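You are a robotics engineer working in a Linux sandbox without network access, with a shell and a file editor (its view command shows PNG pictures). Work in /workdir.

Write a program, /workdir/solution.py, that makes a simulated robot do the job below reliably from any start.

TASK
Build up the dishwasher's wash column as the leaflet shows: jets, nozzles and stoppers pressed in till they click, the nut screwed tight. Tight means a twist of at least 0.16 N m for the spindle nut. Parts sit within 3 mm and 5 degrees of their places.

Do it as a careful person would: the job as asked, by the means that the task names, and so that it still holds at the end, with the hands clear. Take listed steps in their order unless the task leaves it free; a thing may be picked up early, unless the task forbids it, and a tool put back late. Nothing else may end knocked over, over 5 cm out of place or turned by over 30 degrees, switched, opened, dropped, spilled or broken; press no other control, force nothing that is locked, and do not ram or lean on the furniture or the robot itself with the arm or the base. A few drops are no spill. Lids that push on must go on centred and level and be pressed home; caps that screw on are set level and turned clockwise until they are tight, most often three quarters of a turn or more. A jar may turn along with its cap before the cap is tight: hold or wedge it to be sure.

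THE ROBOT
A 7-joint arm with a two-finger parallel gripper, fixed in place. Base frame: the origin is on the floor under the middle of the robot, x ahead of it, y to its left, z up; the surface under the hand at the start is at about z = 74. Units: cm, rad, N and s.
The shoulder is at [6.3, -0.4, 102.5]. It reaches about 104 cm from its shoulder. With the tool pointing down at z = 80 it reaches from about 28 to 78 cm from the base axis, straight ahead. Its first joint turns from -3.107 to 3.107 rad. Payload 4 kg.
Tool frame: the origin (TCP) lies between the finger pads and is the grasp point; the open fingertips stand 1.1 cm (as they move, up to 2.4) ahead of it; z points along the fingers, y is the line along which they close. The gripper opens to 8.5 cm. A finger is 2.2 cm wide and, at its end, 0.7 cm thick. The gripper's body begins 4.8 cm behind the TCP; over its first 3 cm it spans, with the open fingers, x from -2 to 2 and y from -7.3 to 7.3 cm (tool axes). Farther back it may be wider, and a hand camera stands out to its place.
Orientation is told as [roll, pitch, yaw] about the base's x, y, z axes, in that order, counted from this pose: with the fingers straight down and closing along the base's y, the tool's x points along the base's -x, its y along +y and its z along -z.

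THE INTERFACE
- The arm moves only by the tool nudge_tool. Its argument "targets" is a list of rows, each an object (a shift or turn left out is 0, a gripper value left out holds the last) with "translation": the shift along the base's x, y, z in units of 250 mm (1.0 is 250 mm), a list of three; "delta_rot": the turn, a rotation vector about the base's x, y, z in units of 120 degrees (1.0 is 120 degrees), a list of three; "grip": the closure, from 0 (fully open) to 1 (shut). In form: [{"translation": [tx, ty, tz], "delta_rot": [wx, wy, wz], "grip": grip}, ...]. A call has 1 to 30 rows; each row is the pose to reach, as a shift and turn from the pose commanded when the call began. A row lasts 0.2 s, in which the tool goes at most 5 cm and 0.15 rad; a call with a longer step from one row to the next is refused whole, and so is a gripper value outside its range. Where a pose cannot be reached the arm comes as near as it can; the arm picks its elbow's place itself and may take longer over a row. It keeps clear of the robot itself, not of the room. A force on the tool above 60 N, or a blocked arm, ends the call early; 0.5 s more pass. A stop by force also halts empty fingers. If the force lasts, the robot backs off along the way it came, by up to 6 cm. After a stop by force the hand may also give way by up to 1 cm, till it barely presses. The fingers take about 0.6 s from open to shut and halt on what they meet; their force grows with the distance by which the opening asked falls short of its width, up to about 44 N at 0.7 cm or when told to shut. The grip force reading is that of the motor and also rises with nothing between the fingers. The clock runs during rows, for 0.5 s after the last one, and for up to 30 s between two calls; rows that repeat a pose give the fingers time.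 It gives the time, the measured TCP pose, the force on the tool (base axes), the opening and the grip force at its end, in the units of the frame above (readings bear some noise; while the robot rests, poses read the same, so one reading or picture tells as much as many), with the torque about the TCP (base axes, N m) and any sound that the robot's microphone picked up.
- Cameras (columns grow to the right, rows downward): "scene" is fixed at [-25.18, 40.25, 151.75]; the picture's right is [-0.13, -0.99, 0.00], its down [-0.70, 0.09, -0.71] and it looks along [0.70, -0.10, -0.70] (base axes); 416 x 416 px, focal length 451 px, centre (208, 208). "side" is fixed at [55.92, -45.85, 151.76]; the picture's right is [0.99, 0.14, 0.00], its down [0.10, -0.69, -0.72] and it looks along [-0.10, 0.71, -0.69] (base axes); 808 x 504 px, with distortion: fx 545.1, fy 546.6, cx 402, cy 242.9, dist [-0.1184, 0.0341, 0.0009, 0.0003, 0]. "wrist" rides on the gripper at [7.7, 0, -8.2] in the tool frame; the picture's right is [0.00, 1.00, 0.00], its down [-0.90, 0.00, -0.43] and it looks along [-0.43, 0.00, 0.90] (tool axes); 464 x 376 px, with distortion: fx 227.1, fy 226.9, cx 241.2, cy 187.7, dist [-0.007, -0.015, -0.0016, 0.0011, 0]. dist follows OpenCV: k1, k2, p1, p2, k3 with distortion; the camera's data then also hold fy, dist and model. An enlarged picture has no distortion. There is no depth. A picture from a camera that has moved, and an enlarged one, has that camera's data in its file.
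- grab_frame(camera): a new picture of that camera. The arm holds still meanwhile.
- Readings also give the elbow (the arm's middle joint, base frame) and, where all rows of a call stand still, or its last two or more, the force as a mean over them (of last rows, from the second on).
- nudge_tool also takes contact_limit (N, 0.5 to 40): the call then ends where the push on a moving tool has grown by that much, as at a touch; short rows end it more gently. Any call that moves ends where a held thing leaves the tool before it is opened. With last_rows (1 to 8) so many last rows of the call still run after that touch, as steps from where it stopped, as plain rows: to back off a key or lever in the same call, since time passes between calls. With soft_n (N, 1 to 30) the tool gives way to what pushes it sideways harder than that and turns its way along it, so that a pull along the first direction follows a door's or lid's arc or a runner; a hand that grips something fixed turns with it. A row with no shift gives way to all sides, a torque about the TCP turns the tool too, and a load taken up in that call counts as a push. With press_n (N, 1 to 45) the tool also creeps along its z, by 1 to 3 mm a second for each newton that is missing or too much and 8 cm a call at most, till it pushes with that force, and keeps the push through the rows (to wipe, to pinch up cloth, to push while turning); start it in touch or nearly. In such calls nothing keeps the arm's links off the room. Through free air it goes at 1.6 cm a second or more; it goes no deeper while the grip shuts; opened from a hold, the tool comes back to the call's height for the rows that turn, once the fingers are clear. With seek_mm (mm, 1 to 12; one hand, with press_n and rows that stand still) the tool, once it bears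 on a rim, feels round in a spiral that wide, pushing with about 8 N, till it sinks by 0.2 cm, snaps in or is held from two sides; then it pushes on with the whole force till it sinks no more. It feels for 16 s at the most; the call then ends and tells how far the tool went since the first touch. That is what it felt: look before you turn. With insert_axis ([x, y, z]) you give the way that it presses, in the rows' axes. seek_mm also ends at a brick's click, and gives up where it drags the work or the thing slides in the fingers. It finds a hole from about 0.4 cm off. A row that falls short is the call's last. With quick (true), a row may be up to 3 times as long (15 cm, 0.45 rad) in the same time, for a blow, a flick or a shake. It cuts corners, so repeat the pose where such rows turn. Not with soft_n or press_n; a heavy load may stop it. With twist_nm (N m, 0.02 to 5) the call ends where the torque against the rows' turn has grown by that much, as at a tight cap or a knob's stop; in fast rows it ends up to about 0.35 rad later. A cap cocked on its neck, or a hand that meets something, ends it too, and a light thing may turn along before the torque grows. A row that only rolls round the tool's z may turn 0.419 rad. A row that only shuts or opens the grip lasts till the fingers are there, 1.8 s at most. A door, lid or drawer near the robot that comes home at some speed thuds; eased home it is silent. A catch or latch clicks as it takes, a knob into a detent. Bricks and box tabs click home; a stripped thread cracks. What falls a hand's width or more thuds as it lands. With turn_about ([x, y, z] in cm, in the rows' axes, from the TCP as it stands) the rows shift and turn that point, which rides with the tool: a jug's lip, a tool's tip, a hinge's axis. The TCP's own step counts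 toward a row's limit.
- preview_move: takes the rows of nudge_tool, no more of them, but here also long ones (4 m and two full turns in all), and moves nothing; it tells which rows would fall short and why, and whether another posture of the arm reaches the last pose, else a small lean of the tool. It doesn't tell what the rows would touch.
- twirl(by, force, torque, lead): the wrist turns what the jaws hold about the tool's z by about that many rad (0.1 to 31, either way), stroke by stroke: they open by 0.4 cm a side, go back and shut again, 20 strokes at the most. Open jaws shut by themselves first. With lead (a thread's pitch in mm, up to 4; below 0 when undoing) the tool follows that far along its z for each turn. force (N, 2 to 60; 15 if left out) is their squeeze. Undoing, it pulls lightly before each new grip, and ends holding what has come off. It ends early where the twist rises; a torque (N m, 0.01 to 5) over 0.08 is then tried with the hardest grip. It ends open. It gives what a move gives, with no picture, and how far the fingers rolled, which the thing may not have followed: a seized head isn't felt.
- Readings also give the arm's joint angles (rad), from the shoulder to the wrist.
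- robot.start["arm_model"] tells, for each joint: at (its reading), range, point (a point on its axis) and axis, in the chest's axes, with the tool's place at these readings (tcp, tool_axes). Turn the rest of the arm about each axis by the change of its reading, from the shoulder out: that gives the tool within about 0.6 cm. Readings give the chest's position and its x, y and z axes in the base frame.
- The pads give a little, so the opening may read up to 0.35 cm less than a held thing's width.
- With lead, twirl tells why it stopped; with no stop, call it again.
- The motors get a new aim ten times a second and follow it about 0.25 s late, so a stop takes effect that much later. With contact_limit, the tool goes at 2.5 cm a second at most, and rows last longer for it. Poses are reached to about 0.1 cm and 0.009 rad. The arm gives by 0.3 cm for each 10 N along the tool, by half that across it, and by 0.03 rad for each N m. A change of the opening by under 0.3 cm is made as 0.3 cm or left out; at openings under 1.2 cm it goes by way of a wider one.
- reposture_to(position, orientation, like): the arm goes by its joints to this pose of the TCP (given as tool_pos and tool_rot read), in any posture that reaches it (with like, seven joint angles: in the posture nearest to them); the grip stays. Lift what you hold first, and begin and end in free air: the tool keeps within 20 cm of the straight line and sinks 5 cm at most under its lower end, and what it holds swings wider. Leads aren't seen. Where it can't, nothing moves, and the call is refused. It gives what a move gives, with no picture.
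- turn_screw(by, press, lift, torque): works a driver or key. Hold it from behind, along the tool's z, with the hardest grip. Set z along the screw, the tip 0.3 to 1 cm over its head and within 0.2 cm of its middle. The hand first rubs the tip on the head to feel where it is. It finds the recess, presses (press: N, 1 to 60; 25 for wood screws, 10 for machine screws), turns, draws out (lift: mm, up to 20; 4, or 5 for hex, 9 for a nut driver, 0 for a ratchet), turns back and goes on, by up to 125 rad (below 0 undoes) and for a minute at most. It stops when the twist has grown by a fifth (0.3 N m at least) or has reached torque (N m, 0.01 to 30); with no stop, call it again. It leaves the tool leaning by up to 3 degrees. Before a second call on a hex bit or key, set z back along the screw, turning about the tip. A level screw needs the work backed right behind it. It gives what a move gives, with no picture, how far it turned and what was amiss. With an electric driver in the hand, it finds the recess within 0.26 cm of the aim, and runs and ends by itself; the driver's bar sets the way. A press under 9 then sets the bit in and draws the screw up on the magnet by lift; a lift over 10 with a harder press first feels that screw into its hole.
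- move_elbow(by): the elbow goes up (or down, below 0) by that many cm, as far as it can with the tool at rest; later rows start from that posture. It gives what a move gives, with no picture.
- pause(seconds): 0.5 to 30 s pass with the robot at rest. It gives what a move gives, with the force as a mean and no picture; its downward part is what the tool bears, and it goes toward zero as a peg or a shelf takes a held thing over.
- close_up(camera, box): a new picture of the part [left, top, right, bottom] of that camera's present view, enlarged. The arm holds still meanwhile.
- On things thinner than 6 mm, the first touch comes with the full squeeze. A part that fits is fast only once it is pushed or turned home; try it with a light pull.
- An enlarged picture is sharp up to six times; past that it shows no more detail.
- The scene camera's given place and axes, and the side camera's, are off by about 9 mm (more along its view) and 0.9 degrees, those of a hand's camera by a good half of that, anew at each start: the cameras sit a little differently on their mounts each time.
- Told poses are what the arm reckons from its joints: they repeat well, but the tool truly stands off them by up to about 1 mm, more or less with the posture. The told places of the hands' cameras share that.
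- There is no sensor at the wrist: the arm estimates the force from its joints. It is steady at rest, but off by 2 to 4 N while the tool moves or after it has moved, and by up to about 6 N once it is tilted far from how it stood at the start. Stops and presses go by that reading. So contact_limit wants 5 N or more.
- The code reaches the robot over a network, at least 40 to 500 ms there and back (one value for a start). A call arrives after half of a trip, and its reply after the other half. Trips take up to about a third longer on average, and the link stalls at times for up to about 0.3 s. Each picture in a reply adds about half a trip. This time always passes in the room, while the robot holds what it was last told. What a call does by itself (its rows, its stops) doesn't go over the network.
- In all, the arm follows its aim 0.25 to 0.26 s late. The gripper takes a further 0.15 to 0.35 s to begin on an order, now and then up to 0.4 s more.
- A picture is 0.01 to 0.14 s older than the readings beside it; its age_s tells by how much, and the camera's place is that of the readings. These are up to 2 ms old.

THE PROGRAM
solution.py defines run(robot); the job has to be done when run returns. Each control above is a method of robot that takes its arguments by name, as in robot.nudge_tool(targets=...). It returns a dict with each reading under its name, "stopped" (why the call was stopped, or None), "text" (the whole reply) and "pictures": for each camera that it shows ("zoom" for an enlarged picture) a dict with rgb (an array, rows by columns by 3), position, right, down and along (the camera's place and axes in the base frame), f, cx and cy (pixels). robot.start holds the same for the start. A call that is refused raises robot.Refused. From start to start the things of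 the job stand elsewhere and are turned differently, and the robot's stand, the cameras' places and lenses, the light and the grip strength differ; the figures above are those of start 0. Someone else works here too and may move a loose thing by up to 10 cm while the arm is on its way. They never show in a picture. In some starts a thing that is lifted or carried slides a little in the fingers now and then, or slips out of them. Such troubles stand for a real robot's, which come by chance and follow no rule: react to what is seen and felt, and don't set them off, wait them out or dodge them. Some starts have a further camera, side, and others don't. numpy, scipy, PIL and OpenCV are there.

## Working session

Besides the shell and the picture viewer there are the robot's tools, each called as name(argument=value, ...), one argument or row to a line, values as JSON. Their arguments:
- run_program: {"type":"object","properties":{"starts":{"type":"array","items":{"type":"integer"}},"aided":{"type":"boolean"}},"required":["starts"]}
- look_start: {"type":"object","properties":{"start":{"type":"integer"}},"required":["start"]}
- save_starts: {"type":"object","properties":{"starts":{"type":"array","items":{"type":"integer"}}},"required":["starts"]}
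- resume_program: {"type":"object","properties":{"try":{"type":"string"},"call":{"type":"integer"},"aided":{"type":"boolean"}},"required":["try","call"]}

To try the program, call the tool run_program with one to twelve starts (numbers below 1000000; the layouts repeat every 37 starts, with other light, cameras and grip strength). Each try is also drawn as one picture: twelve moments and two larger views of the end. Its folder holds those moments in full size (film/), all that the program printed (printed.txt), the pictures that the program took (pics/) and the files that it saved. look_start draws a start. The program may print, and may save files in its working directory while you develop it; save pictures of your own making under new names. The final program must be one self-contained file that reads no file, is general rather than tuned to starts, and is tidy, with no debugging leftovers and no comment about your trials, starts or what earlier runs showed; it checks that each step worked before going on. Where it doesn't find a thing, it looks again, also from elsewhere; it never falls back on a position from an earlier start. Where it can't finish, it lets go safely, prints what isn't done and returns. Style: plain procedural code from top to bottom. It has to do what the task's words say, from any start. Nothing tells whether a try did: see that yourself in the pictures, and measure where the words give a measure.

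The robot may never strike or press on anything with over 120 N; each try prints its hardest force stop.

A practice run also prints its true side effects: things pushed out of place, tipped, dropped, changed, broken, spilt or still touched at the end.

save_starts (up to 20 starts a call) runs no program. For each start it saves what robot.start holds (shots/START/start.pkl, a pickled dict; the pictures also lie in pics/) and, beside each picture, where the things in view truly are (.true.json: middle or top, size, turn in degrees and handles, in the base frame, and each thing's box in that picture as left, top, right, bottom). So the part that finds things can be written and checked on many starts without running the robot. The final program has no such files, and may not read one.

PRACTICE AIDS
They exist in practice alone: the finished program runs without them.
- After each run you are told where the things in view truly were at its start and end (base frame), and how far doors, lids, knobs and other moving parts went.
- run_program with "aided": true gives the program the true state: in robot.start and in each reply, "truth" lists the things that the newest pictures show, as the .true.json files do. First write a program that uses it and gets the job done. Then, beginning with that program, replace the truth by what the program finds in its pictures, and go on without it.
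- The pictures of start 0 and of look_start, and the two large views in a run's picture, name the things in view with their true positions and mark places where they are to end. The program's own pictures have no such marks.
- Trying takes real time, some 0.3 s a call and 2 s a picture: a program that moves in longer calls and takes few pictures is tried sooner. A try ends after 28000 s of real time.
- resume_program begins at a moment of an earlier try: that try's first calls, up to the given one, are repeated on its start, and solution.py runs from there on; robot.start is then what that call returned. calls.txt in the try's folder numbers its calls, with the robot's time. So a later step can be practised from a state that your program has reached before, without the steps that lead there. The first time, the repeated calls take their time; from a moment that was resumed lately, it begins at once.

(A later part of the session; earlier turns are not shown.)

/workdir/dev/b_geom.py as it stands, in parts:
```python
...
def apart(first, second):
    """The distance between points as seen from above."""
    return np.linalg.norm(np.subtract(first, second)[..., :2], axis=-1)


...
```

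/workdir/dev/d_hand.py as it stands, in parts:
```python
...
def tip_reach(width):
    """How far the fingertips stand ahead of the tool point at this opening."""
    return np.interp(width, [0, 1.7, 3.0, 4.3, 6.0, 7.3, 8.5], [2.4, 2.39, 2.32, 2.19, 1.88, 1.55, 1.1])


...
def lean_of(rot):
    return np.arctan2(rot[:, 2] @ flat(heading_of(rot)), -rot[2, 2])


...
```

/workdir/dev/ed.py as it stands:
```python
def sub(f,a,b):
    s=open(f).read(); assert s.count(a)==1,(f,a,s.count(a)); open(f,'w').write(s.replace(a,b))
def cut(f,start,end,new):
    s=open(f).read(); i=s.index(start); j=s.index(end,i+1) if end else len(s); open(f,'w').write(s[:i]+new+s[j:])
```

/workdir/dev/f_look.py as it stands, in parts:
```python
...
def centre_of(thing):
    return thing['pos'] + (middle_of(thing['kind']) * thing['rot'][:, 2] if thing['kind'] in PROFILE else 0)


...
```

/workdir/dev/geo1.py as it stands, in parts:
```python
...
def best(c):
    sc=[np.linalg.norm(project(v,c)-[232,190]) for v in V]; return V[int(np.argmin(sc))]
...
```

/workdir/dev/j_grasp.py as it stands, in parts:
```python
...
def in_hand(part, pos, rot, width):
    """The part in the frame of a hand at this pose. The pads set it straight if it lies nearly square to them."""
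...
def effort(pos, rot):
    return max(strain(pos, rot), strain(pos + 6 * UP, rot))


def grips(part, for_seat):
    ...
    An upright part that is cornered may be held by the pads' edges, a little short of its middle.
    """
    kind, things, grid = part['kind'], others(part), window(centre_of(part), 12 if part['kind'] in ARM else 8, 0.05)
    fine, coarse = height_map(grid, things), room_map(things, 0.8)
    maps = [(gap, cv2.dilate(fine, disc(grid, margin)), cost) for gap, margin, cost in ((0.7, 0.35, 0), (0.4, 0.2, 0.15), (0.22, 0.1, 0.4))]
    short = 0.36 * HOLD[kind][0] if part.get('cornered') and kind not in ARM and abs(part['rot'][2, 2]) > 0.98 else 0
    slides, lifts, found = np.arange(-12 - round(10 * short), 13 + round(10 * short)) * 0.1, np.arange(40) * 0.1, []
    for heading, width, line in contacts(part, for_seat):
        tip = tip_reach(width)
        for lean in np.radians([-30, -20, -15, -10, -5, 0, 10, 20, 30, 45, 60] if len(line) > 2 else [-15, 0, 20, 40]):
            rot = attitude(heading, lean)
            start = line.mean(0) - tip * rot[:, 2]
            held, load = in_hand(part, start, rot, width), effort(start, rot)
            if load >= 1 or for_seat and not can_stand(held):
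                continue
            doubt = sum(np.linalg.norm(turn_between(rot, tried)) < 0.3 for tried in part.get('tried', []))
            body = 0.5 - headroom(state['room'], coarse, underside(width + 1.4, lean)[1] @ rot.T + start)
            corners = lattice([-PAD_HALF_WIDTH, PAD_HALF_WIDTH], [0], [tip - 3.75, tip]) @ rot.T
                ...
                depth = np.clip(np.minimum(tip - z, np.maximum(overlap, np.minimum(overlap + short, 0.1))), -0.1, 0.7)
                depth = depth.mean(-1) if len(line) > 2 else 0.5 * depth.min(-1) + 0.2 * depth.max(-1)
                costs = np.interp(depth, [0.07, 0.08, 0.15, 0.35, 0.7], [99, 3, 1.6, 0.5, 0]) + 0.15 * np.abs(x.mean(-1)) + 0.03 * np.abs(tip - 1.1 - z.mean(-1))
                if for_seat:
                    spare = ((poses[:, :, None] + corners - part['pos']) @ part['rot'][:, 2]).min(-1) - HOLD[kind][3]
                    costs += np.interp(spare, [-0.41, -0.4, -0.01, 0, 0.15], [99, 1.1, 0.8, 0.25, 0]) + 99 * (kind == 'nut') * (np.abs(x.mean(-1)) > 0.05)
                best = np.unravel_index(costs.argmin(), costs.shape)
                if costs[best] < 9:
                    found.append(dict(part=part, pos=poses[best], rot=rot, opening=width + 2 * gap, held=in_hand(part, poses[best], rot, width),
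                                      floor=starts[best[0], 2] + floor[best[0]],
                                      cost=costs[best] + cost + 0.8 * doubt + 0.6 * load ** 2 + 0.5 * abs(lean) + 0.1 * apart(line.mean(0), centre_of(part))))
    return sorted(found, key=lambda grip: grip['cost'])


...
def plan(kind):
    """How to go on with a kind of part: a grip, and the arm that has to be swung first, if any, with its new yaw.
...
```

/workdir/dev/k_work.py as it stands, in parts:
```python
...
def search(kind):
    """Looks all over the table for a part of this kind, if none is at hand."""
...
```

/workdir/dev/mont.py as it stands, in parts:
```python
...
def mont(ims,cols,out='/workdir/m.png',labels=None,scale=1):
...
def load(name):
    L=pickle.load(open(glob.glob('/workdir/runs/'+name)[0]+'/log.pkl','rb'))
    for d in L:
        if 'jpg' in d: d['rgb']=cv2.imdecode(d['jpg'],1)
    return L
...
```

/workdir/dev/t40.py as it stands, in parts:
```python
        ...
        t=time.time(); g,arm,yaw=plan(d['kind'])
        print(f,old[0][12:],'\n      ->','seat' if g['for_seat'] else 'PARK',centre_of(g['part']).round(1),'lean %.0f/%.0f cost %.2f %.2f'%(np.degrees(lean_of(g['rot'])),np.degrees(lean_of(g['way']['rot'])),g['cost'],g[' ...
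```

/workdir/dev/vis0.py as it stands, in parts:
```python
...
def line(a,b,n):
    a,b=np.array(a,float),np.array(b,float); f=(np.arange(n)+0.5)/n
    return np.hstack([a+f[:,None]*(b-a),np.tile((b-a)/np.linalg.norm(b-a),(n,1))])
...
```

```bash
cd /workdir; ls runs/060_start102/pics; python3 - <<'E'
import sys; sys.path.insert(0,'/workdir/dev')
from mont import mont
import cv2, glob
fs=sorted(glob.glob('/workdir/runs/060_start102/pics/*.png'))
mont([cv2.resize(cv2.imread(f)[...,::-1],(464,400)) for f in fs][-5:],3,labels=[f[-14:] for f in fs][-5:],scale=0.9)
E
sed -n 140,310p dev/j_grasp.py
```

```text
689_wrist.json
689_wrist.png
690_scene.json
690_scene.png
691_zoom.json
691_zoom.png
694_wrist.json
694_wrist.png
696_wrist.json
696_wrist.png
    """The free seats for a kind, each with the height maps that the fingers and the rest of the hand have to clear there."""
    things = [thing for thing in state['things'] if not (on_spindle(kind) and thing['kind'] == 'spindle')]
    coarse, found = room_map(things, 0.6), []
    for seat in seats(kind):
        grid = window(seat['pos'], 12 if kind in ARM else 8, 0.1)
        found.append((seat, grid, cv2.dilate(height_map(grid, things), disc(grid, 0.2)), coarse))
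    return found


def sag(seat):
    """How far a seat sinks under a push, since the arms rock on the spindle."""
    return ARM[PLUGS[seat['kind']][0]]['rock'] * abs(seat['spot'][0]) if seat['kind'] in PLUGS else 0.0


def seating(held, maps):
    """The best way to put the held part on a free seat, or None. It tells the hand's attitude, and how far short of the seat it has to stop."""
    kind, lean, found = held['kind'], upright_lean(held), []
    fingers, body = finger_points(held['width'], held['width'] + 0.8, lean), underside(held['width'] + 0.8, lean)[1]
    for seat, grid, fine, coarse in maps if can_stand(held) else []:
        for heading in proper_yaw(kind) + np.arange(0, 2 * np.pi, np.pi if kind in ARM else np.pi / 18):
            rot = attitude(heading, lean)
            pos = seat['pos'] - rot @ held['pos']
            load = max(effort(pos, rot), strain(pos + (10 if on_spindle(kind) else 3) * UP, rot))
            if load >= 1:
                continue
            room = headroom(state['room'], coarse, body @ rot.T + pos) - sag(seat) - 0.2
            short = max(0, -room, -headroom(grid, fine, fingers @ rot.T + pos))
            if on_spindle(kind) and abs(held['pos'][0]) < 3:
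                short = max(short, state['column']['pos'][2] + SPINDLE_HEIGHT - pos[2] - 4.4 * np.cos(lean))
            if short <= HOLD[kind][4] and not (kind in PLUGS and room < 0):
                turn = abs(wrap(heading - azimuth(pos)))
                found.append(dict(seat=seat, rot=rot, short=short, cost=0.8 * load ** 2 + 0.1 * short + 0.15 * max(0, 2 - room) + 0.05 * turn))
    return min(found, key=lambda way: way['cost'], default=None)


def pressing(part, width=0):
    """The hand's place, told from a mounted part's, and its attitude for pressing on the part with the fingertips."""
    heights, top, found = room_map(state['things'], 0.6), max(z for _, z in PROFILE[part['kind']]) * UP, []
    for lean in (0, -0.2, 0.2, 0.4, 0.6):
        for heading in np.arange(18) * np.pi / 9:
            rot = attitude(heading, lean)
            offset = top - rot @ [-np.sign(lean), 0, tip_reach(width)]
            room = headroom(state['room'], heights, underside(width, lean)[1] @ rot.T + part['pos'] + offset) - sag(part)
            load = effort(part['pos'] + offset, rot)
            found.append((load ** 2 + 2 * abs(lean) + 9 * (load >= 1 or room < 0.2), offset, rot))
    return min(found, key=lambda way: way[0])[1:]


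def shoving(part):
    """How to push a part out of a tight corner with the shut fingertips: the hand's first and last place and its attitude, or None."""
    centre, corners, found = centre_of(part), np.vstack(solids_of(part)), []
    grid, coarse, (fingers, body) = window(centre, 10, 0.05), room_map(others(part), 0.8), underside(0, 0)
    fine, top = cv2.dilate(height_map(grid, others(part)), disc(grid, 0.15)), corners[:, 2].max() + tip_reach(0)
    clear = cv2.distanceTransform(np.uint8(fine < corners[:, 2].min() + 0.25), cv2.DIST_L2, 5) * grid['cell']
    for angle in np.arange(24) * np.pi / 12:
        way, steps = flat(angle), np.arange(-0.5, 3.1, 0.25)
        room = value_at(grid, clear, centre + np.outer(steps[2:], way))
        if (room < np.minimum(np.maximum.accumulate(room), 1.6) - 0.1).any() or room[-1] < room[0] + 0.4:
            continue
        for rot in (attitude(angle + quarter * np.pi / 2) for quarter in range(4)):
            track = centre + np.outer(steps + ((corners - centre) @ way).min() - PAD_HALF_WIDTH, way)
            track[:, 2] += max(0.1 - headroom(grid, fine, fingers @ rot.T + track[:, None]).min(),
                               0.5 - headroom(state['room'], coarse, body @ rot.T + track[:, None]).min())
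            bite, load = top - track[0, 2], max(effort(track[0], rot), effort(track[-1], rot))
            if bite > 0.3 and load < 1:
                merit = 2 * room.clip(0, 3).mean() + 2 * min(bite, 1) - load + 0.3 * way @ unit(state['column']['pos'] - centre)
                found.append((merit, track[0], track[-1], rot))
    return max(found, key=lambda way: way[0])[1:] if found and part['kind'] not in ARM else None


def level_beds(kind):
    """Places along the trays on which an arm would lie level, each with the headings that lay it there."""
    heights, arm, found = room_map(state['things'], 0), ARM[kind], []
    strip = lattice(np.linspace(-0.5, 0.5, 120) * arm['length'], np.linspace(-0.5, 0.5, 9) * (arm['width'] + 0.6), [0])
    for tray in (thing for thing in state['things'] if thing['kind'] in TRAY):
        for middle in tray['pos'] + np.outer(np.arange(-7, 8), tray['rot'][:, 1]):
            tops = value_at(state['room'], heights, strip @ tray['rot'].T + middle).reshape(18, 60).max(1)
            if np.ptp(tops) < 0.05:
                found.append((np.r_[middle[:2], tops.max()], bearing(tray['rot'][:, 0]) + np.array([0, np.pi])))
    return found


def parking_places(kind):
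    """Clear places on the trays for a part of this kind, each with the headings at which the hand may lay it there."""
    if kind in ARM:
        return level_beds(kind)
    room, level = state['room'], state['table'] + TRAY_FLOOR
    clear = cv2.distanceTransform(np.uint8(np.abs(room_map(state['things'], 0) - level) < 0.1), cv2.DIST_L2, 5) * room['cell']
    y, x = np.indices(room['size']) * room['cell'] + (room['corner'] - SHOULDER[:2])[::-1, None, None]
    score = np.where(clear > 2, np.minimum(clear, 4.2) + 10 - np.maximum(np.abs(np.hypot(x, y) - 52), 8) / 6 + 0.01 * clear, 0).astype(np.float32)
    return [(place, azimuth(place) + np.arange(-5, 6) * 0.5) for place, _ in peaks(score, room, level, 0, 3)][:4]


def parking(held, places, heights):
    """The best way to lay the held part down so that it can be taken better: upright, or else a plug on its side."""
    kind, found = held['kind'], []
    corners = np.vstack(solids_of(held))
    for lean in np.r_[np.radians([] if kind in ARM else [-25, -10, 0, 15, 30, 45, 60]), np.clip(upright_lean(held), -0.45, 1.05)]:
        fingers, body = finger_points(held['width'], held['width'] + 1.0, lean), underside(held['width'] + 1.0, lean)[1]
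        for place, headings in places:
            for heading in headings:
                rot = attitude(heading, lean)
                pos = place - rot @ centre_of(held)
                pos[2] = place[2] - (corners @ rot[2]).min()
                drop = max(0, place[2] - pos[2] - (fingers @ rot[2]).min(), 0.5 - headroom(state['room'], heights, body @ rot.T + pos))
                axis, load = rot @ held['rot'][:, 2], effort(pos, rot)
                tilt = np.arccos(np.clip(abs(axis[2]) if kind in TWO_SIDED else axis[2], -1, 1))
                lying = abs(tilt - np.pi / 2) + (tilt > TIPS_BACK) + 0.3 * max(0, abs(wrap(bearing(axis) - azimuth(place))) - 0.8)
                miss = min(4 * tilt + 0.1, lying) if kind in COLOURED else min(tilt, lying + 1)
                if load < 1 and drop < 0.8:
                    found.append(dict(pos=pos + drop * UP, rot=rot, cost=2 * miss + drop + 0.6 * load ** 2 + 0.3 * abs(lean)
                                      + 0.01 * apart(place, state['pos']) + 0.02 * max(0, apart(place, SHOULDER) - 58)))
    return min(found, key=lambda way: way['cost'], default=None)


def swing_path(arm, yaw):
    """The hand's poses for turning a mounted arm to this yaw by one of its ends, or None if it cannot be done."""
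    now, kind, found = bearing(arm['rot'][:, 0]), arm['kind'], []
    heights, width = room_map(others(arm, *riders(arm)), 0.8), ARM[kind]['width']
    hand = np.vstack(underside(width + 1.6, 0))
    angles = np.linspace(now, now + wrap(yaw - now) + np.copysign(FINGER_PLAY, wrap(yaw - now)), int(abs(wrap(yaw - now)) / 0.06) + 2)
    if any(headroom(state['room'], state['clutter'], arm['pos'] + np.outer([-17, -13, 13, 17], flat(angle))) < 2.5 for angle in angles):
        return None
    for end in (0, np.pi):
        for facing in (0, np.pi):
            path = [(arm['pos'] + (ARM[kind]['length'] / 2 - 4) * flat(angle + end) + (tip_reach(width) - 0.8 * ARM[kind]['depth']) * UP,
                     attitude(angle + end + facing)) for angle in angles]
            load = max(effort(*pose) for pose in path)
            if load < 1 and all(headroom(state['room'], heights, hand @ rot.T + pos) > 0.3 for pos, rot in path):
                found.append((load, path))
    return min(found, key=lambda way: way[0], default=(0, None))[1]


def best_grip(parts, for_seat, dearest):
    """The best grip on one of these parts, either to mount it or to lay it down elsewhere; None if there is none."""
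    options = sorted((grip for part in parts for grip in grips(part, for_seat) if grip['cost'] < dearest), key=lambda grip: grip['cost'])
    best, least = None, np.inf
    if options:
        maps, places, heights = seat_maps(parts[0]['kind']), parking_places(parts[0]['kind']), room_map(state['things'], 0.8)
        leans = [round(lean_of(grip['rot']), 2) for grip in options]
        varied = [grip for index, grip in enumerate(options) if index < 20 or leans[:index].count(leans[index]) < 5]
        for grip in options[:60] if for_seat else varied:
            way = grip['cost'] < least - 0.3 and (seating(grip['held'], maps) if for_seat else parking(grip['held'], places, heights))
            if way and grip['cost'] + way['cost'] < least:
                best, least = dict(grip, way=way, for_seat=for_seat), grip['cost'] + way['cost']
    return best


def plan(kind):
    """How to go on with a kind of part: a grip, and the arm that has to be swung first, if any, with its new yaw.

    A sure grip that leads to the seat comes first, then laying a part down where it is better to take, then any grip.
    """
    arms = [arm for name in ARM for arm in mounted(name)][::-1]
    awkward = [part for part in loose(kind) if not part.get('parked') and kind not in ARM]
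    for parts, for_seat, dearest in ((loose(kind), True, 1.45), (awkward, False, 2.0), (loose(kind), True, 9), (loose(kind), False, 9)):
        grip = best_grip(parts, for_seat, dearest)
        if grip:
            return grip, None, None
        for turn in np.radians(np.outer([30, 60, 90, 120, 150, 175], [1, -1])).ravel() if parts else []:
            for arm in arms:
                now = bearing(arm['rot'][:, 0])
                if swing_path(arm, now + turn):
                    turn_arm_model(arm, now + turn)
                    grip = best_grip(parts, for_seat, dearest)
                    turn_arm_model(arm, now)
                    if grip:
                        return grip, arm, now + turn
    return None, None, None
```

View /workdir/m.png

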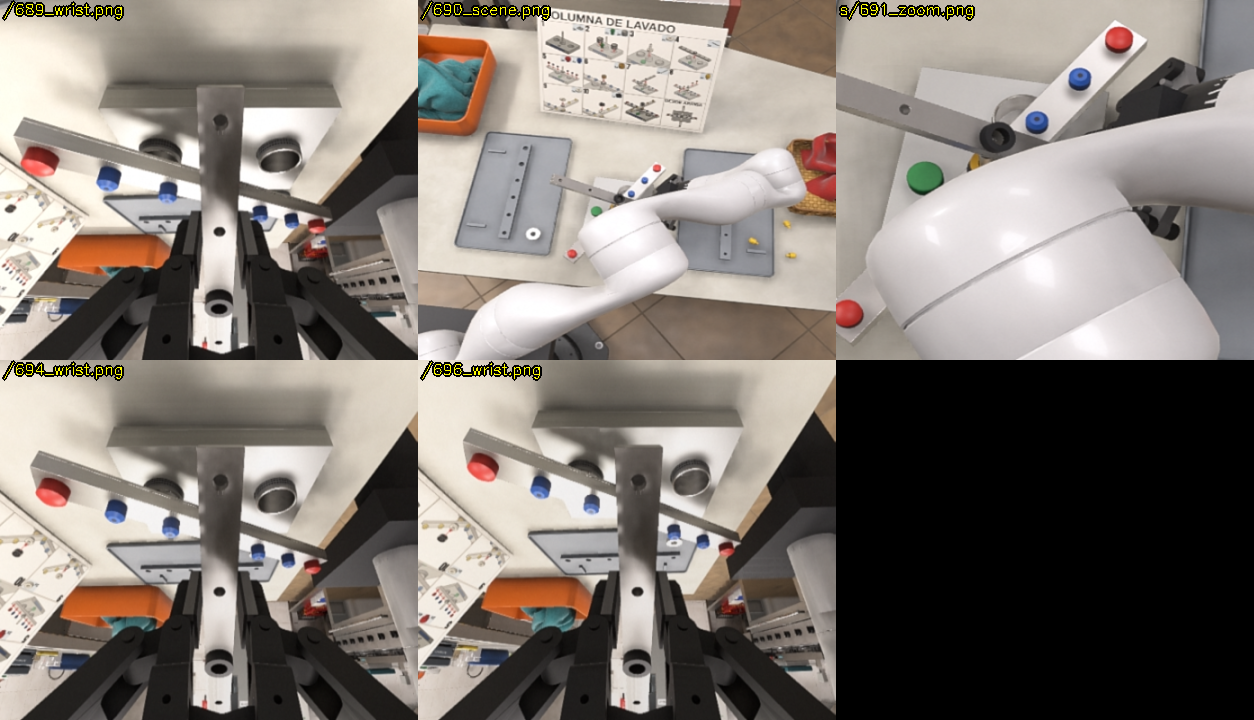

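```bash
cd /workdir; for f in runs/0[3-5]*_start*/out.txt; do awk -v f=$f '/MOUNT/{k=$0} /taken w/{ if (k ~ /arm/) print f, substr(k,11), $0}' $f; done | python3 -c "
import sys,re
n=0
for l in sys.stdin:
    m=re.search(r'held \[\s*(\S+)',l); x=float(m.group(1)); n+=1
    if abs(x)>2: print(l.strip()[:170])
print(n)"; grep -A14 'MOUNT rinse arm' runs/055_start65/out.txt | cut -c1-220
```

```text
runs/031_start16/out.txt MOUNT rinse arm  1067 596    taken w 2.20 held [3.48 0.   1.36] lean 1 [0.9, 0.63, 0.63] #162
runs/031_start18/out.txt MOUNT rinse arm   976 635    taken w 2.20 held [7.05 0.   1.34] lean -2 [0.92, 0.69, 0.81] #167
runs/031_start44/out.txt MOUNT rinse arm   912 631    taken w 2.20 held [3.48 0.   1.31] lean 1 [0.93, 0.69, 0.7] #160
runs/032_start38/out.txt MOUNT rinse arm   930 669    taken w 2.28 held [7.03 0.   1.34] lean 2 [0.9, 0.59, 0.62] #183
runs/032_start41/out.txt MOUNT rinse arm   957 599    taken w 2.19 held [3.38 0.   1.33] lean 1 [0.91, 0.8, 0.79] #153
runs/033_start113/out.txt MOUNT rinse arm   906 628    taken w 2.20 held [3.38 0.   1.27] lean 0 [0.7, 0.64, 0.62] #162
runs/033_start75/out.txt MOUNT rinse arm  1034 630    taken w 2.28 held [7.02 0.   1.24] lean -0 [0.54, 0.53, 0.53] #161
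runs/033_start78/out.txt MOUNT wash arm   430 262    taken w 3.00 held [3.1  0.   1.73] lean 12 [0.92, 0.89, 0.89] #96
runs/033_start78/out.txt MOUNT rinse arm   978 581    taken w 2.20 held [3.45 0.   1.32] lean 0 [0.61, 0.57, 0.56] #150
runs/033_start81/out.txt MOUNT rinse arm  1018 626    taken w 2.20 held [3.48 0.   1.34] lean 0 [0.71, 0.65, 0.65] #155
runs/033_start90/out.txt MOUNT rinse arm   958 683    taken w 2.21 held [3.35 0.   1.4 ] lean 1 [0.91, 0.76, 0.77] #176
runs/033_start92/out.txt MOUNT rinse arm   861 585    taken w 2.20 held [6.92 0.   1.3 ] lean -1 [0.93, 0.77, 0.79] #151
runs/037_start112/out.txt MOUNT rinse arm   879 602    taken w 2.21 held [6.97 0.   1.27] lean 0 [0.6, 0.62, 0.62] #162
runs/037_start115/out.txt MOUNT wash arm   367 252    taken w 3.00 held [3.29 0.   1.77] lean 12 [0.91, 0.85, 0.85] #95
runs/037_start117/out.txt MOUNT rinse arm  1166 677    taken w 2.21 held [3.49 0.   1.29] lean 0 [0.68, 0.67, 0.67] #166
runs/037_start118/out.txt MOUNT rinse arm  1156 708    taken w 2.20 held [3.48 0.   1.26] lean 1 [0.94, 0.71, 0.7] #173
runs/037_start122/out.txt MOUNT rinse arm   826 601    taken w 2.21 held [3.42 0.   1.3 ] lean 1 [0.95, 0.79, 0.79] #156
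runs/038_start124/out.txt MOUNT rinse arm   840 612    taken w 2.21 held [3.51 0.   1.37] lean 1 [0.98, 0.72, 0.71] #159
runs/038_start129/out.txt MOUNT rinse arm   966 639    taken w 2.20 held [3.68 0.   1.5 ] lean 0 [0.67, 0.59, 0.6] #163
runs/038_start130/out.txt MOUNT rinse arm  1040 781    taken w 2.21 held [-3.46  0.    1.27] lean -1 [0.9, 0.86, 0.86] #192
runs/038_start149/out.txt MOUNT rinse arm  1275 837    taken w 2.23 held [-3.25  0.    2.55] lean -15 [0.64, 0.66, 0.66] #197
runs/038_start153/out.txt MOUNT rinse arm  1231 705    taken w 2.20 held [3.48 0.   1.33] lean 0 [0.66, 0.64, 0.64] #192
runs/038_start162/out.txt MOUNT rinse arm   861 632    taken w 2.20 held [3.42 0.   1.36] lean 0 [0.63, 0.66, 0.66] #160
runs/039_start127/out.txt MOUNT rinse arm   909 519    taken w 2.20 held [3.45 0.   1.32] lean 1 [0.98, 0.73, 0.73] #145
runs/039_start154/out.txt MOUNT rinse arm  1081 633    taken w 2.20 held [3.44 0.   1.33] lean 1 [0.96, 0.73, 0.74] #162
runs/039_start156/out.txt MOUNT rinse arm   903 597    taken w 2.20 held [7.03 0.   1.32] lean 2 [0.94, 0.78, 0.78] #153
runs/039_start161/out.txt MOUNT rinse arm   834 578    taken w 2.21 held [3.46 0.   1.39] lean 1 [0.96, 0.7, 0.7] #152
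runs/041_start21/out.txt MOUNT rinse arm   929 647    taken w 2.20 held [7.  0.  1.1] lean -1 [0.94, 0.84, 0.83] #165
runs/041_start22/out.txt MOUNT rinse arm   896 618    taken w 2.20 held [3.5  0.   1.24] lean 0 [0.67, 0.66, 0.65] #175
runs/041_start25/out.txt MOUNT wash arm   334 258    taken w 2.99 held [3.49 0.   0.87] lean 0 [0.94, 0.93, 0.93] #95
runs/041_start29/out.txt MOUNT rinse arm   948 648    taken w 2.18 held [3.52 0.   1.3 ] lean 0 [0.66, 0.63, 0.63] #164
runs/046_start32/out.txt MOUNT rinse arm   821 577    taken w 2.21 held [3.45 0.   1.38] lean 1 [0.96, 0.74, 0.74] #153
runs/046_start58/out.txt MOUNT rinse arm  1124 591    taken w 2.20 held [6.98 0.   1.17] lean -0 [0.96, 0.84, 0.83] #155
runs/046_start62/out.txt MOUNT wash arm   490 281    taken w 2.99 held [-3.84  0.    0.91] lean -0 [0.95, 0.85, 0.85] #102
runs/046_start64/out.txt MOUNT rinse arm  1110 591    taken w 2.21 held [3.51 0.   1.39] lean 0 [0.67, 0.64, 0.64] #153
runs/050_start35/out.txt MOUNT rinse arm   840 590    taken w 2.48 held [3.13 0.31 2.04] lean 10 [0.9, 0.92, 0.93] #4
runs/055_start66/out.txt MOUNT rinse arm  1053 719    taken w 2.21 held [3.59 0.   1.26] lean -0 [0.68, 0.64, 0.64] #175
runs/055_start67/out.txt MOUNT rinse arm   869 602    taken w 2.21 held [3.48 0.   1.27] lean 1 [0.66, 0.65, 0.65] #155
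runs/055_start68/out.txt MOUNT rinse arm   872 607    taken w 2.20 held [3.5  0.   1.29] lean -0 [0.67, 0.66, 0.66] #160
runs/055_start69/out.txt MOUNT rinse arm   833 546    taken w 2.19 held [3.48 0.   1.3 ] lean -0 [0.68, 0.63, 0.63] #148
runs/055_start70/out.txt MOUNT rinse arm   927 605    taken w 2.20 held [-3.42  0.    1.26] lean -2 [0.97, 0.92, 0.92] #153
runs/055_start99/out.txt MOUNT wash arm   331 253    taken w 3.00 held [-3.84  0.    0.86] lean 0 [0.94, 0.87, 0.87] #95
runs/055_start99/out.txt MOUNT rinse arm   755 544    taken w 2.20 held [-3.42  0.    1.38] lean 0 [0.99, 0.81, 0.8] #149
202
  969 586 MOUNT rinse arm
  969 586   > search
  969 586   plan rinse arm seat [ 57.73 -54.53  76.26] tilt 3 lean -15 -12 head -140 w 2.30 3.70 cost 0.68 0.05 short 0 
  980 591     fit refit_loose rinse arm share 0.93 d [-0.02 -0.02 -0.02] turn [-0. -0.  0.] #151
  988 597     held d [-0.07  0.    0.06] y -0.02 -0 [0.91, 0.91] #152
  990 598    taken w 2.21 held [0.21 0.   1.55] lean -12 [0.96, 0.91, 0.91] #152
  990 598   seat [0.  0.  8.2] lean -12 head -62 short 0.00
  996 602     held d [ 0.04  0.   -0.05] y -0.03 -0 [0.82, 0.82] #153
 1002 605    .feel_in 7 p [43.22, -23.02, 89.49] F [0.0, -0.3, -0.9] w 2.21 37.60 stop stopped in row 3: the force on the tool changed by 
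 1007 606    seek  | stopped in row 2: it sank and bears again, or is held from two sides; the commanded pose is now the measured one [43.12, -22.95, 86.68]
 1007 606    fed h -0.06 sag 0.00 
 1010 610     fit sits rinse arm share 0.90 d [-0.07  0.03  0.06] turn [-0.  1.  0.] #154
 1010 610     fit sits rinse arm share 0.89 d [-0.07  0.03  0.06] turn [-0.  1.  0.] #154
 1010 610    sits True
 1014 612     arm rinse arm share 0.64 d [-0.04  0.03 -0.  ] dyaw 0.06 off 0.06 #155
```

```bash
cd /workdir; cat dev/t62.py; cat dev/lib.py; sed -n 1,135p dev/c_pic.py | grep -n "def \|\"\"\"" 
```

```text
from lib import *
import pickle
def restore(run):
    L=pickle.load(open(glob.glob('../runs/'+run)[0]+'/log.pkl','rb'))
    e=[d for d in L if d['tag']=='state'][-1]
    state.update(e['state']); state.update({k:e[k] for k in ('clutter','bulky','points')})
    return L
def show(c,half,cell,lo=74,hi=90,pts=False):
    g=window(c,half,cell); h=height_map(g,state['things'])
    im=cv2.applyColorMap(np.uint8(np.clip((h-lo)/(hi-lo),0,1)*255),cv2.COLORMAP_TURBO)[:,:,::-1].copy()
    if pts:
        for p in state['points']:
            x,y=np.int32(cells_of(g,p))
            if 0<=x<g['size'][0] and 0<=y<g['size'][0]: im[y,x]=255
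    return im[::-1]
if __name__=='__main__':
    restore('041_start21'); p=loose('ring')[0]; a=show(p['pos'],6,0.02,74,76)
    tray=[t for t in state['things'] if t['kind']=='wash tray'][0]; print((p['pos']-tray['pos'])@tray['rot'])
    restore('041_start27'); p=loose('cup')[0]; print(p['pos'],apart(p['pos'],SHOULDER)); state['clutter'][:]=74; map_clutter(); b=show(p['pos'],30,0.1,74,95,True)
    for fs in (True,False):
        G=grips(p,fs); print(fs,len(G),[(round(g['cost'],2),round(np.degrees(lean_of(g['rot']))),round(np.degrees(wrap(heading_of(g['rot'])-azimuth(g['pos']))))) for g in G[:10]])
    for lean in (30,40,45,50,60,70):
        print(lean,[round(effort(p['pos']+3*UP-2.2*attitude(azimuth(p['pos'])+h,np.radians(lean))[:,2],attitude(azimuth(p['pos'])+h,np.radians(lean))),2) for h in np.arange(-4,5)*np.pi/12])
    mont([a,b],2)
import glob
for f in sorted(glob.glob('/workdir/dev/[a-y]_*.py')): exec(compile(open(f).read(),f,'exec'))
from mont import mont, load, sm
from vis0 import truth, grid
np.set_printoptions(precision=3,suppress=True,linewidth=170)
def old_view(d):
    state.update(pos=d['p'],rot=d['R'],width=d['width']); return d
def draw(v,m,s=2,im=None,col=(255,0,255)):
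    if im is None: im=cv2.resize(v['rgb'],None,fx=s,fy=s,interpolation=cv2.INTER_CUBIC)
    for u in project(v,m[:,:3]):
        if np.abs(u).max()<5000: cv2.circle(im,tuple(int(round(x)) for x in ((u+0.5)*s-0.5)*16),14,col,-1,cv2.LINE_AA,4)
    return im
5:def told_pose(picture):
10:def corrected(view, error):
11:    """The view with its camera's told place put right by the error of its mount."""
16:def project(view, points):
23:def sight_lines(view, pixels):
28:def in_picture(view, pixels, margin=0):
33:def sample(image, pixels):
38:def pixels_and_normals(view, edges):
44:def snap(view, edges, reach, shift=0):
45:    """For each edge sample: the picture's nearest clear edge, its normal and a weight."""
61:def best_shift(view, edges, reach, stride=2):
62:    """The shift in the picture that lays the edge samples best on its edges, and how well (0 to 1)."""
81:def behind_fingers(view, points):
82:    """Which points the fingers hide in a picture of the hand's camera."""
92:def seen_edges(view, kind, pos, rot, hidden=None):
93:    """The edge samples of a thing that show in the view, in the thing's own frame."""
100:def fit(views, kind, pos, rot, play, reaches=(5, 3, 2, 2), axes=np.eye(3), shifts=None, hidden=None, slack=1e-4):
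101:    """Lays a thing's outline on the edges in the views.
105:    """
109:    def aside(number):
```

```bash
cd /workdir; grep -n -A32 "^def picture_of" dev/*.py | cut -d- -f3- | head -60; grep -n -A14 "^def note_lens" dev/[a-y]_*.py | cut -d- -f3-; sed -n 1,15p dev/c_pic.py; for r in 031_start18 032_start38 033_start75 033_start92 037_start112 039_start156 041_start21 046_start58; do echo $r; grep -A16 'MOUNT rinse arm' runs/$r/out.txt | grep -E 'plan|seek|fed|sits [TF]|feel_in' | cut -c1-200; done; cat runs/059_start102/pics/682_zoom.json runs/060_start102/pics/689_wrist.json
```

```text
dev/d_hand.py:159:def picture_of(point, span):
    """An enlarged picture from the hand's camera, about span cm wide at the point."""
    lens = state['lens']
    view = corrected(dict(lens, told=(state['pos'] + state['rot'] @ lens['pos'], state['rot'] @ lens['rot'])), state['camera error'])
    size = np.array(lens['size'], float)
    half = size / 2 * np.clip(span * lens['f'] / ((point - view['pos']) @ view['rot'][:, 2]) / size[0], 1 / 6, 0.95)
    middle = np.clip(project(view, point), half, size - half)
    picture = act('close_up', camera='wrist', box=np.r_[middle - half, middle + half].tolist())['pictures']['zoom']
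    pos, rot = told_pose(picture)
    state['rot'] = rot @ lens['rot'].T
    note_offsets(pos)
    state['pos'] = pos - state['rot'] @ lens['pos']
    return corrected(dict(picture, told=(pos, rot), hand=(state['pos'], state['rot']), width=state['width'],
                          smooth=cv2.GaussianBlur(picture['rgb'].astype(np.float32), (0, 0), 1.0)), state['camera error'])


def note_lens(picture):
    """Notes how the camera is turned on the hand, and what it sees."""
    state['lens'] = dict(pos=CAMERA, rot=state['rot'].T @ told_pose(picture)[1], f=picture['f'], cx=picture['cx'], cy=picture['cy'],
                         size=picture['rgb'].shape[1::-1])

dev/p6.py:2:def picture_of(point, span):
    return keep(state.get('tag', ''), _pic(point, span))
def experiment(robot):
    sc = state['scene']; aim = sc['position'] + sc['along'] * (74 - sc['position'][2]) / sc['along'][2]
    move(np.r_[state['pos'][:2], 110])
    state['tag'] = 'survey'; views = survey(azimuth(aim), 1.04); brief('survey'); say(state['reply']['joint angles'])
    col = outline('column', None)
    sc, p, y = spot(views, window(aim, 40, 0.4), col[col[:, 2] == 0], 77, np.radians(np.arange(0, 360, 4)), 0.15, 5)[0]
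    say('column', sc, p, y); column = dict(kind='column', pos=p, rot=turned(y * UP))
    state['tag'] = 'stereo'
    for a in (-0.6, 0, 0.6):
        stereo_views(azimuth(p) + a); brief('stereo'); say(state['reply']['joint angles'])
    state['tag'] = 'cal'; say(calibrate(column), state['camera error'], column); brief('cal'); say(state['reply']['joint angles'])
    LOG.append(dict(tag='state', error=state['camera error'], column=column))
    pos, rot = state['aim']
    for far in (0.1, 2.5):
        r = robot.preview_move(targets=[{'translation': [0.1, 0, 0]}, {'translation': [far, 0, 0]}, {'delta_rot': [0, 0, 1.0]}]); say(r)

dev/p7.py:2:def picture_of(point, span):
    return keep(state.get('tag', ''), _pic(point, span))
_ident = identify
def identify(views, kind, centre, reach):
    t = _ident(views, kind, centre, reach)
    say('  identify', kind, centre, len(views), len(LOG), 'share %.2f' % t[1], t[0] and (centre_of(t[0]), t[0]['rot'][:, 2]), 't', state['reply']['t'], state['reply']['joint angles'])
    LOG[-1]['ask'] = (kind, centre)
    return t
_act = act
def act(name, **k):
    q = state['reply']['joint angles']; p = state['pos']
    r = _act(name, **k)
    if name == 'move_elbow': say('elbow', q, r['joint angles'], state['pos'] - p, r['t'])
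    return r
def experiment(robot):
    sc = state['scene']; aim = sc['position'] + sc['along'] * (74 - sc['position'][2]) / sc['along'][2]
    straighten_arm(); brief('straight'); say(state['reply']['joint angles'])
    state['tag'] = 'survey'; views = survey(azimuth(aim), 1.04)
    col = outline('column', None)
    sc, p, y = spot(views, window(aim, 40, 0.4), col[col[:, 2] == 0], 77, np.radians(np.arange(0, 360, 4)), 0.15, 5)[0]
    say('column', sc, p, y); column = state['column'] = dict(kind='column', pos=p, rot=turned(y * UP))
dev/d_hand.py:175:def note_lens(picture):
    """Notes how the camera is turned on the hand, and what it sees."""
    state['lens'] = dict(pos=CAMERA, rot=state['rot'].T @ told_pose(picture)[1], f=picture['f'], cx=picture['cx'], cy=picture['cy'],
                         size=picture['rgb'].shape[1::-1])


# ---------------------------------------------------------------- pictures

def told_pose(picture):
    left, _, right = np.linalg.svd(np.stack([picture['right'], picture['down'], picture['along']], 1))
    return np.array(picture['position'], float), left @ right


def corrected(view, error):
    """The view with its camera's told place put right by the error of its mount."""
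    pos, rot = view['told']
    return dict(view, pos=pos + rot @ error[:3], rot=rot @ turned(error[3:]))


031_start18
  961 624   plan rinse arm seat [74.72 13.01 76.36] tilt 3 lean 0 -0 head 38 w 2.30 3.70 cost 0.99 0.00 short 0 
  976 635       PATH strain 9.00 feel_in
  988 642 !! SETBACK in feel_in the rinse arm has slid in the fingers [41.96 33.74 92.5 ] w 2.20 [0.817, 0.562, 0.105, 1.494, -0.065, 1.121, 0.007] #169
032_start38
  917 658   plan rinse arm seat [78.15  2.85 76.31] tilt 4 lean 0 -0 head 46 w 2.30 3.70 cost 1.03 0.06 short 0 
  941 676    .feel_in 7 p [41.6, 23.0, 88.19] F [0.9, -2.4, 0.2] w 2.19 27.00 stop stopped in row 5: the force on the tool changed by 
  958 677    seek  [41.51, 22.95, 87.7]
  958 677    fed h 1.39 sag 0.00 
  962 681    sits True
033_start75
 1016 618   plan rinse arm seat [78.06  2.84 76.38] tilt 5 lean 0 -0 head 46 w 2.30 3.70 cost 1.03 0.06 short 0 
 1037 632    .feel_in  p [62.5, 11.28, 88.67] F [-0.4, -1.5, -0.2] w 0.00 28.50 stop stopped in row 7: the held thing left the tool; th 
 1052 642   plan rinse arm seat [72.34 10.09 76.59] tilt 2 lean 0 2 head 16 w 2.30 3.70 cost 0.32 0.05 short 0 
033_start92
  848 574   plan rinse arm seat [74.75 13.03 76.31] tilt 2 lean 0 -0 head 38 w 2.30 3.70 cost 1.00 0.00 short 0 
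  872 591    .feel_in 7 p [42.09, 34.0, 86.49] F [-0.4, -1.2, -2.8] w 2.20 35.90 stop stopped in row 8: the force on the tool changed by 
  872 591    fed h -0.19 sag 0.00 
  875 595    sits True
  878 597   plan nozzle seat [70.21 17.58 75.11] tilt 90 lean -5 85 head -125 w 1.40 2.80 cost 0.89 0.21 short 0 
037_start112
  866 591   plan rinse arm seat [78.07  2.84 76.3 ] tilt 4 lean 0 0 head 46 w 2.30 3.70 cost 1.00 0.06 short 0 
  889 608    .feel_in 7 p [41.64, 23.06, 89.22] F [-0.9, -0.4, -0.9] w 2.21 36.80 stop stopped in row 3: the force on the tool changed by 
  908 609    seek  [41.45, 22.72, 86.12]
  908 609    fed h -0.31 sag 0.00 
  911 613    sits True
039_start156
  891 587   plan rinse arm seat [69.69 13.18 76.41] tilt 0 lean 0 0 head 37 w 2.30 3.70 cost 1.02 0.02 short 0 
  914 604    .feel_in 7 p [38.73, 25.06, 88.05] F [-0.5, 0.9, 0.1] w 2.20 34.90 stop stopped in row 5: the force on the tool changed by 
  932 605    seek  [38.68, 25.04, 86.11]
  932 605    fed h -0.21 sag 0.00 
  936 609    sits True
041_start21
  917 637   plan rinse arm seat [76.72 19.59 76.16] tilt 2 lean 0 -2 head 25 w 2.30 3.70 cost 1.04 0.08 short 0 
  940 654    .feel_in 7 p [46.39, 44.81, 86.39] F [-1.2, -0.4, -1.5] w 2.20 34.90 stop stopped in row 8: the force on the tool changed by 
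  940 654    fed h -0.04 sag 0.00 
  943 658    sits True
046_start58
 1107 581   plan rinse arm seat [76.81 19.49 76.18] tilt 3 lean 0 -2 head 26 w 2.30 3.70 cost 1.06 0.08 short 0 
 1141 599    .feel_in 7 p [46.49, 44.82, 88.65] F [-1.3, -1.6, -2.5] w 2.20 26.70 stop stopped in row 5: the force on the tool changed by 
 1158 600    seek  [46.35, 44.65, 88.31]
 1176 601    seek  [46.39, 44.7, 88.26]
 1176 601    fed h 1.88 sag 0.00 
 1181 605    sits True
{"position": [42.16, -40.57, 96.22], "right": [-0.998, 0.0618, 0.0072], "down": [0.0431, 0.6036, 0.7961], "along": [0.0448, 0.7949, -0.6051], "f": 670.5, "cx": 227.2, "cy": -70.7, "age_s": 0.022}{"position": [42.24, -41.41, 89.81], "right": [-0.9984, 0.0559, 0.0032], "down": [0.0298, 0.4816, 0.8759], "along": [0.0475, 0.8745, -0.4825], "f": 227.1, "cx": 241.2, "cy": 187.7, "fy": 226.9, "dist": [-0.007, -0.015, -0.0016, 0.0011, 0], "model": "radial", "age_s": 0.029}
```

```bash
cd /workdir/dev; cp j_grasp.py /tmp/j_old.py; cp k_work.py /tmp/k_old.py; python3 - <<'E'
from ed import sub
sub('j_grasp.py', """                    found.append(dict(part=part, pos=poses[best], rot=rot, opening=width + 2 * gap, held=in_hand(part, poses[best], rot, width),
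                                      floor=starts[best[0], 2] + floor[best[0]],
                                      cost=costs[best] + cost + 0.8 * doubt + 0.6 * load ** 2 + 0.5 * abs(lean) + 0.1 * apart(line.mean(0), centre_of(part))))""",
"""                    found.append(dict(part=part, pos=poses[best], rot=rot, opening=width + 2 * gap, held=in_hand(part, poses[best], rot, width),
                                      floor=starts[best[0], 2] + floor[best[0]],
                                      cost=costs[best] + cost + 0.8 * doubt + 0.6 * load ** 2 + 0.5 * abs(lean) + 0.1 * lever + 1.2 * (lever > 5)))""")
sub('j_grasp.py', """        tip = tip_reach(width)
        for lean in np.radians([-30""", """        tip, lever = tip_reach(width), apart(line.mean(0), centre_of(part))
        for lean in np.radians([-30""")
E
cat > t91.py <<'E'
from lib import *
import pickle
for run in '031_start18 032_start38 033_start75 033_start92 037_start112 039_start156 041_start21 046_start58 055_start65 055_start67 055_start70'.split():
    L=pickle.load(open('../runs/'+run+'/log.pkl','rb'))
    S=[d for d in L if d['tag']=='state']
    s=[d for d in S if d['kind']=='rinse arm'][0]
    state.update(s['state']); state.update({k:S[-1][k] for k in ('clutter','bulky','points')})
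    try:
        g,arm,yaw=plan('rinse arm')
        print(run, g['for_seat'], 'lever %.1f'%apart(g['pos']+1.3*g['rot'][:,2],g['part']['pos']),'lean',round(np.degrees(lean_of(g['rot']))),'cost %.2f %.2f'%(g['cost'],g['way']['cost']),'eff %.2f'%effort(g['pos'],g['rot']), arm and 'swing')
    except Exception as e: print(run,repr(e))
E
python3 t91.py
```

```text
Traceback (most recent call last):
  File "/workdir/dev/t91.py", line 7, in <module>
    state.update(s['state']); state.update({k:S[-1][k] for k in ('clutter','bulky','points')})
                                              ~~~~~^^^
KeyError: 'bulky'
```

```bash
cd /workdir/dev; sed -i "s/state.update({k:S\[-1\]\[k\] for k in ('clutter','bulky','points')})/state.update({k:S[-1].get(k) for k in ('clutter','bulky','points')})/" t91.py; python3 t91.py
```

```text
031_start18 True lever 7.0 lean 0 cost 2.19 0.00 eff 0.00 None
032_start38 True lever 3.2 lean -30 cost 1.63 0.05 eff 0.33 None
033_start75 True lever 3.8 lean -20 cost 1.40 0.05 eff 0.00 None
033_start92 True lever 7.0 lean 0 cost 2.20 0.00 eff 0.00 None
037_start112 True lever 3.2 lean -30 cost 1.38 0.05 eff 0.34 None
039_start156 True lever 3.5 lean 0 cost 1.05 0.01 eff 0.00 None
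041_start21 True lever 3.8 lean -15 cost 1.29 0.08 eff 0.73 None
046_start58 True lever 3.8 lean -15 cost 1.37 0.08 eff 0.73 None
055_start65 True lever 0.1 lean -15 cost 0.68 0.05 eff 0.38 None
055_start67 True lever 3.5 lean 0 cost 0.65 0.01 eff 0.00 None
055_start70 True lever 3.5 lean 0 cost 0.67 0.03 eff 0.13 None
```

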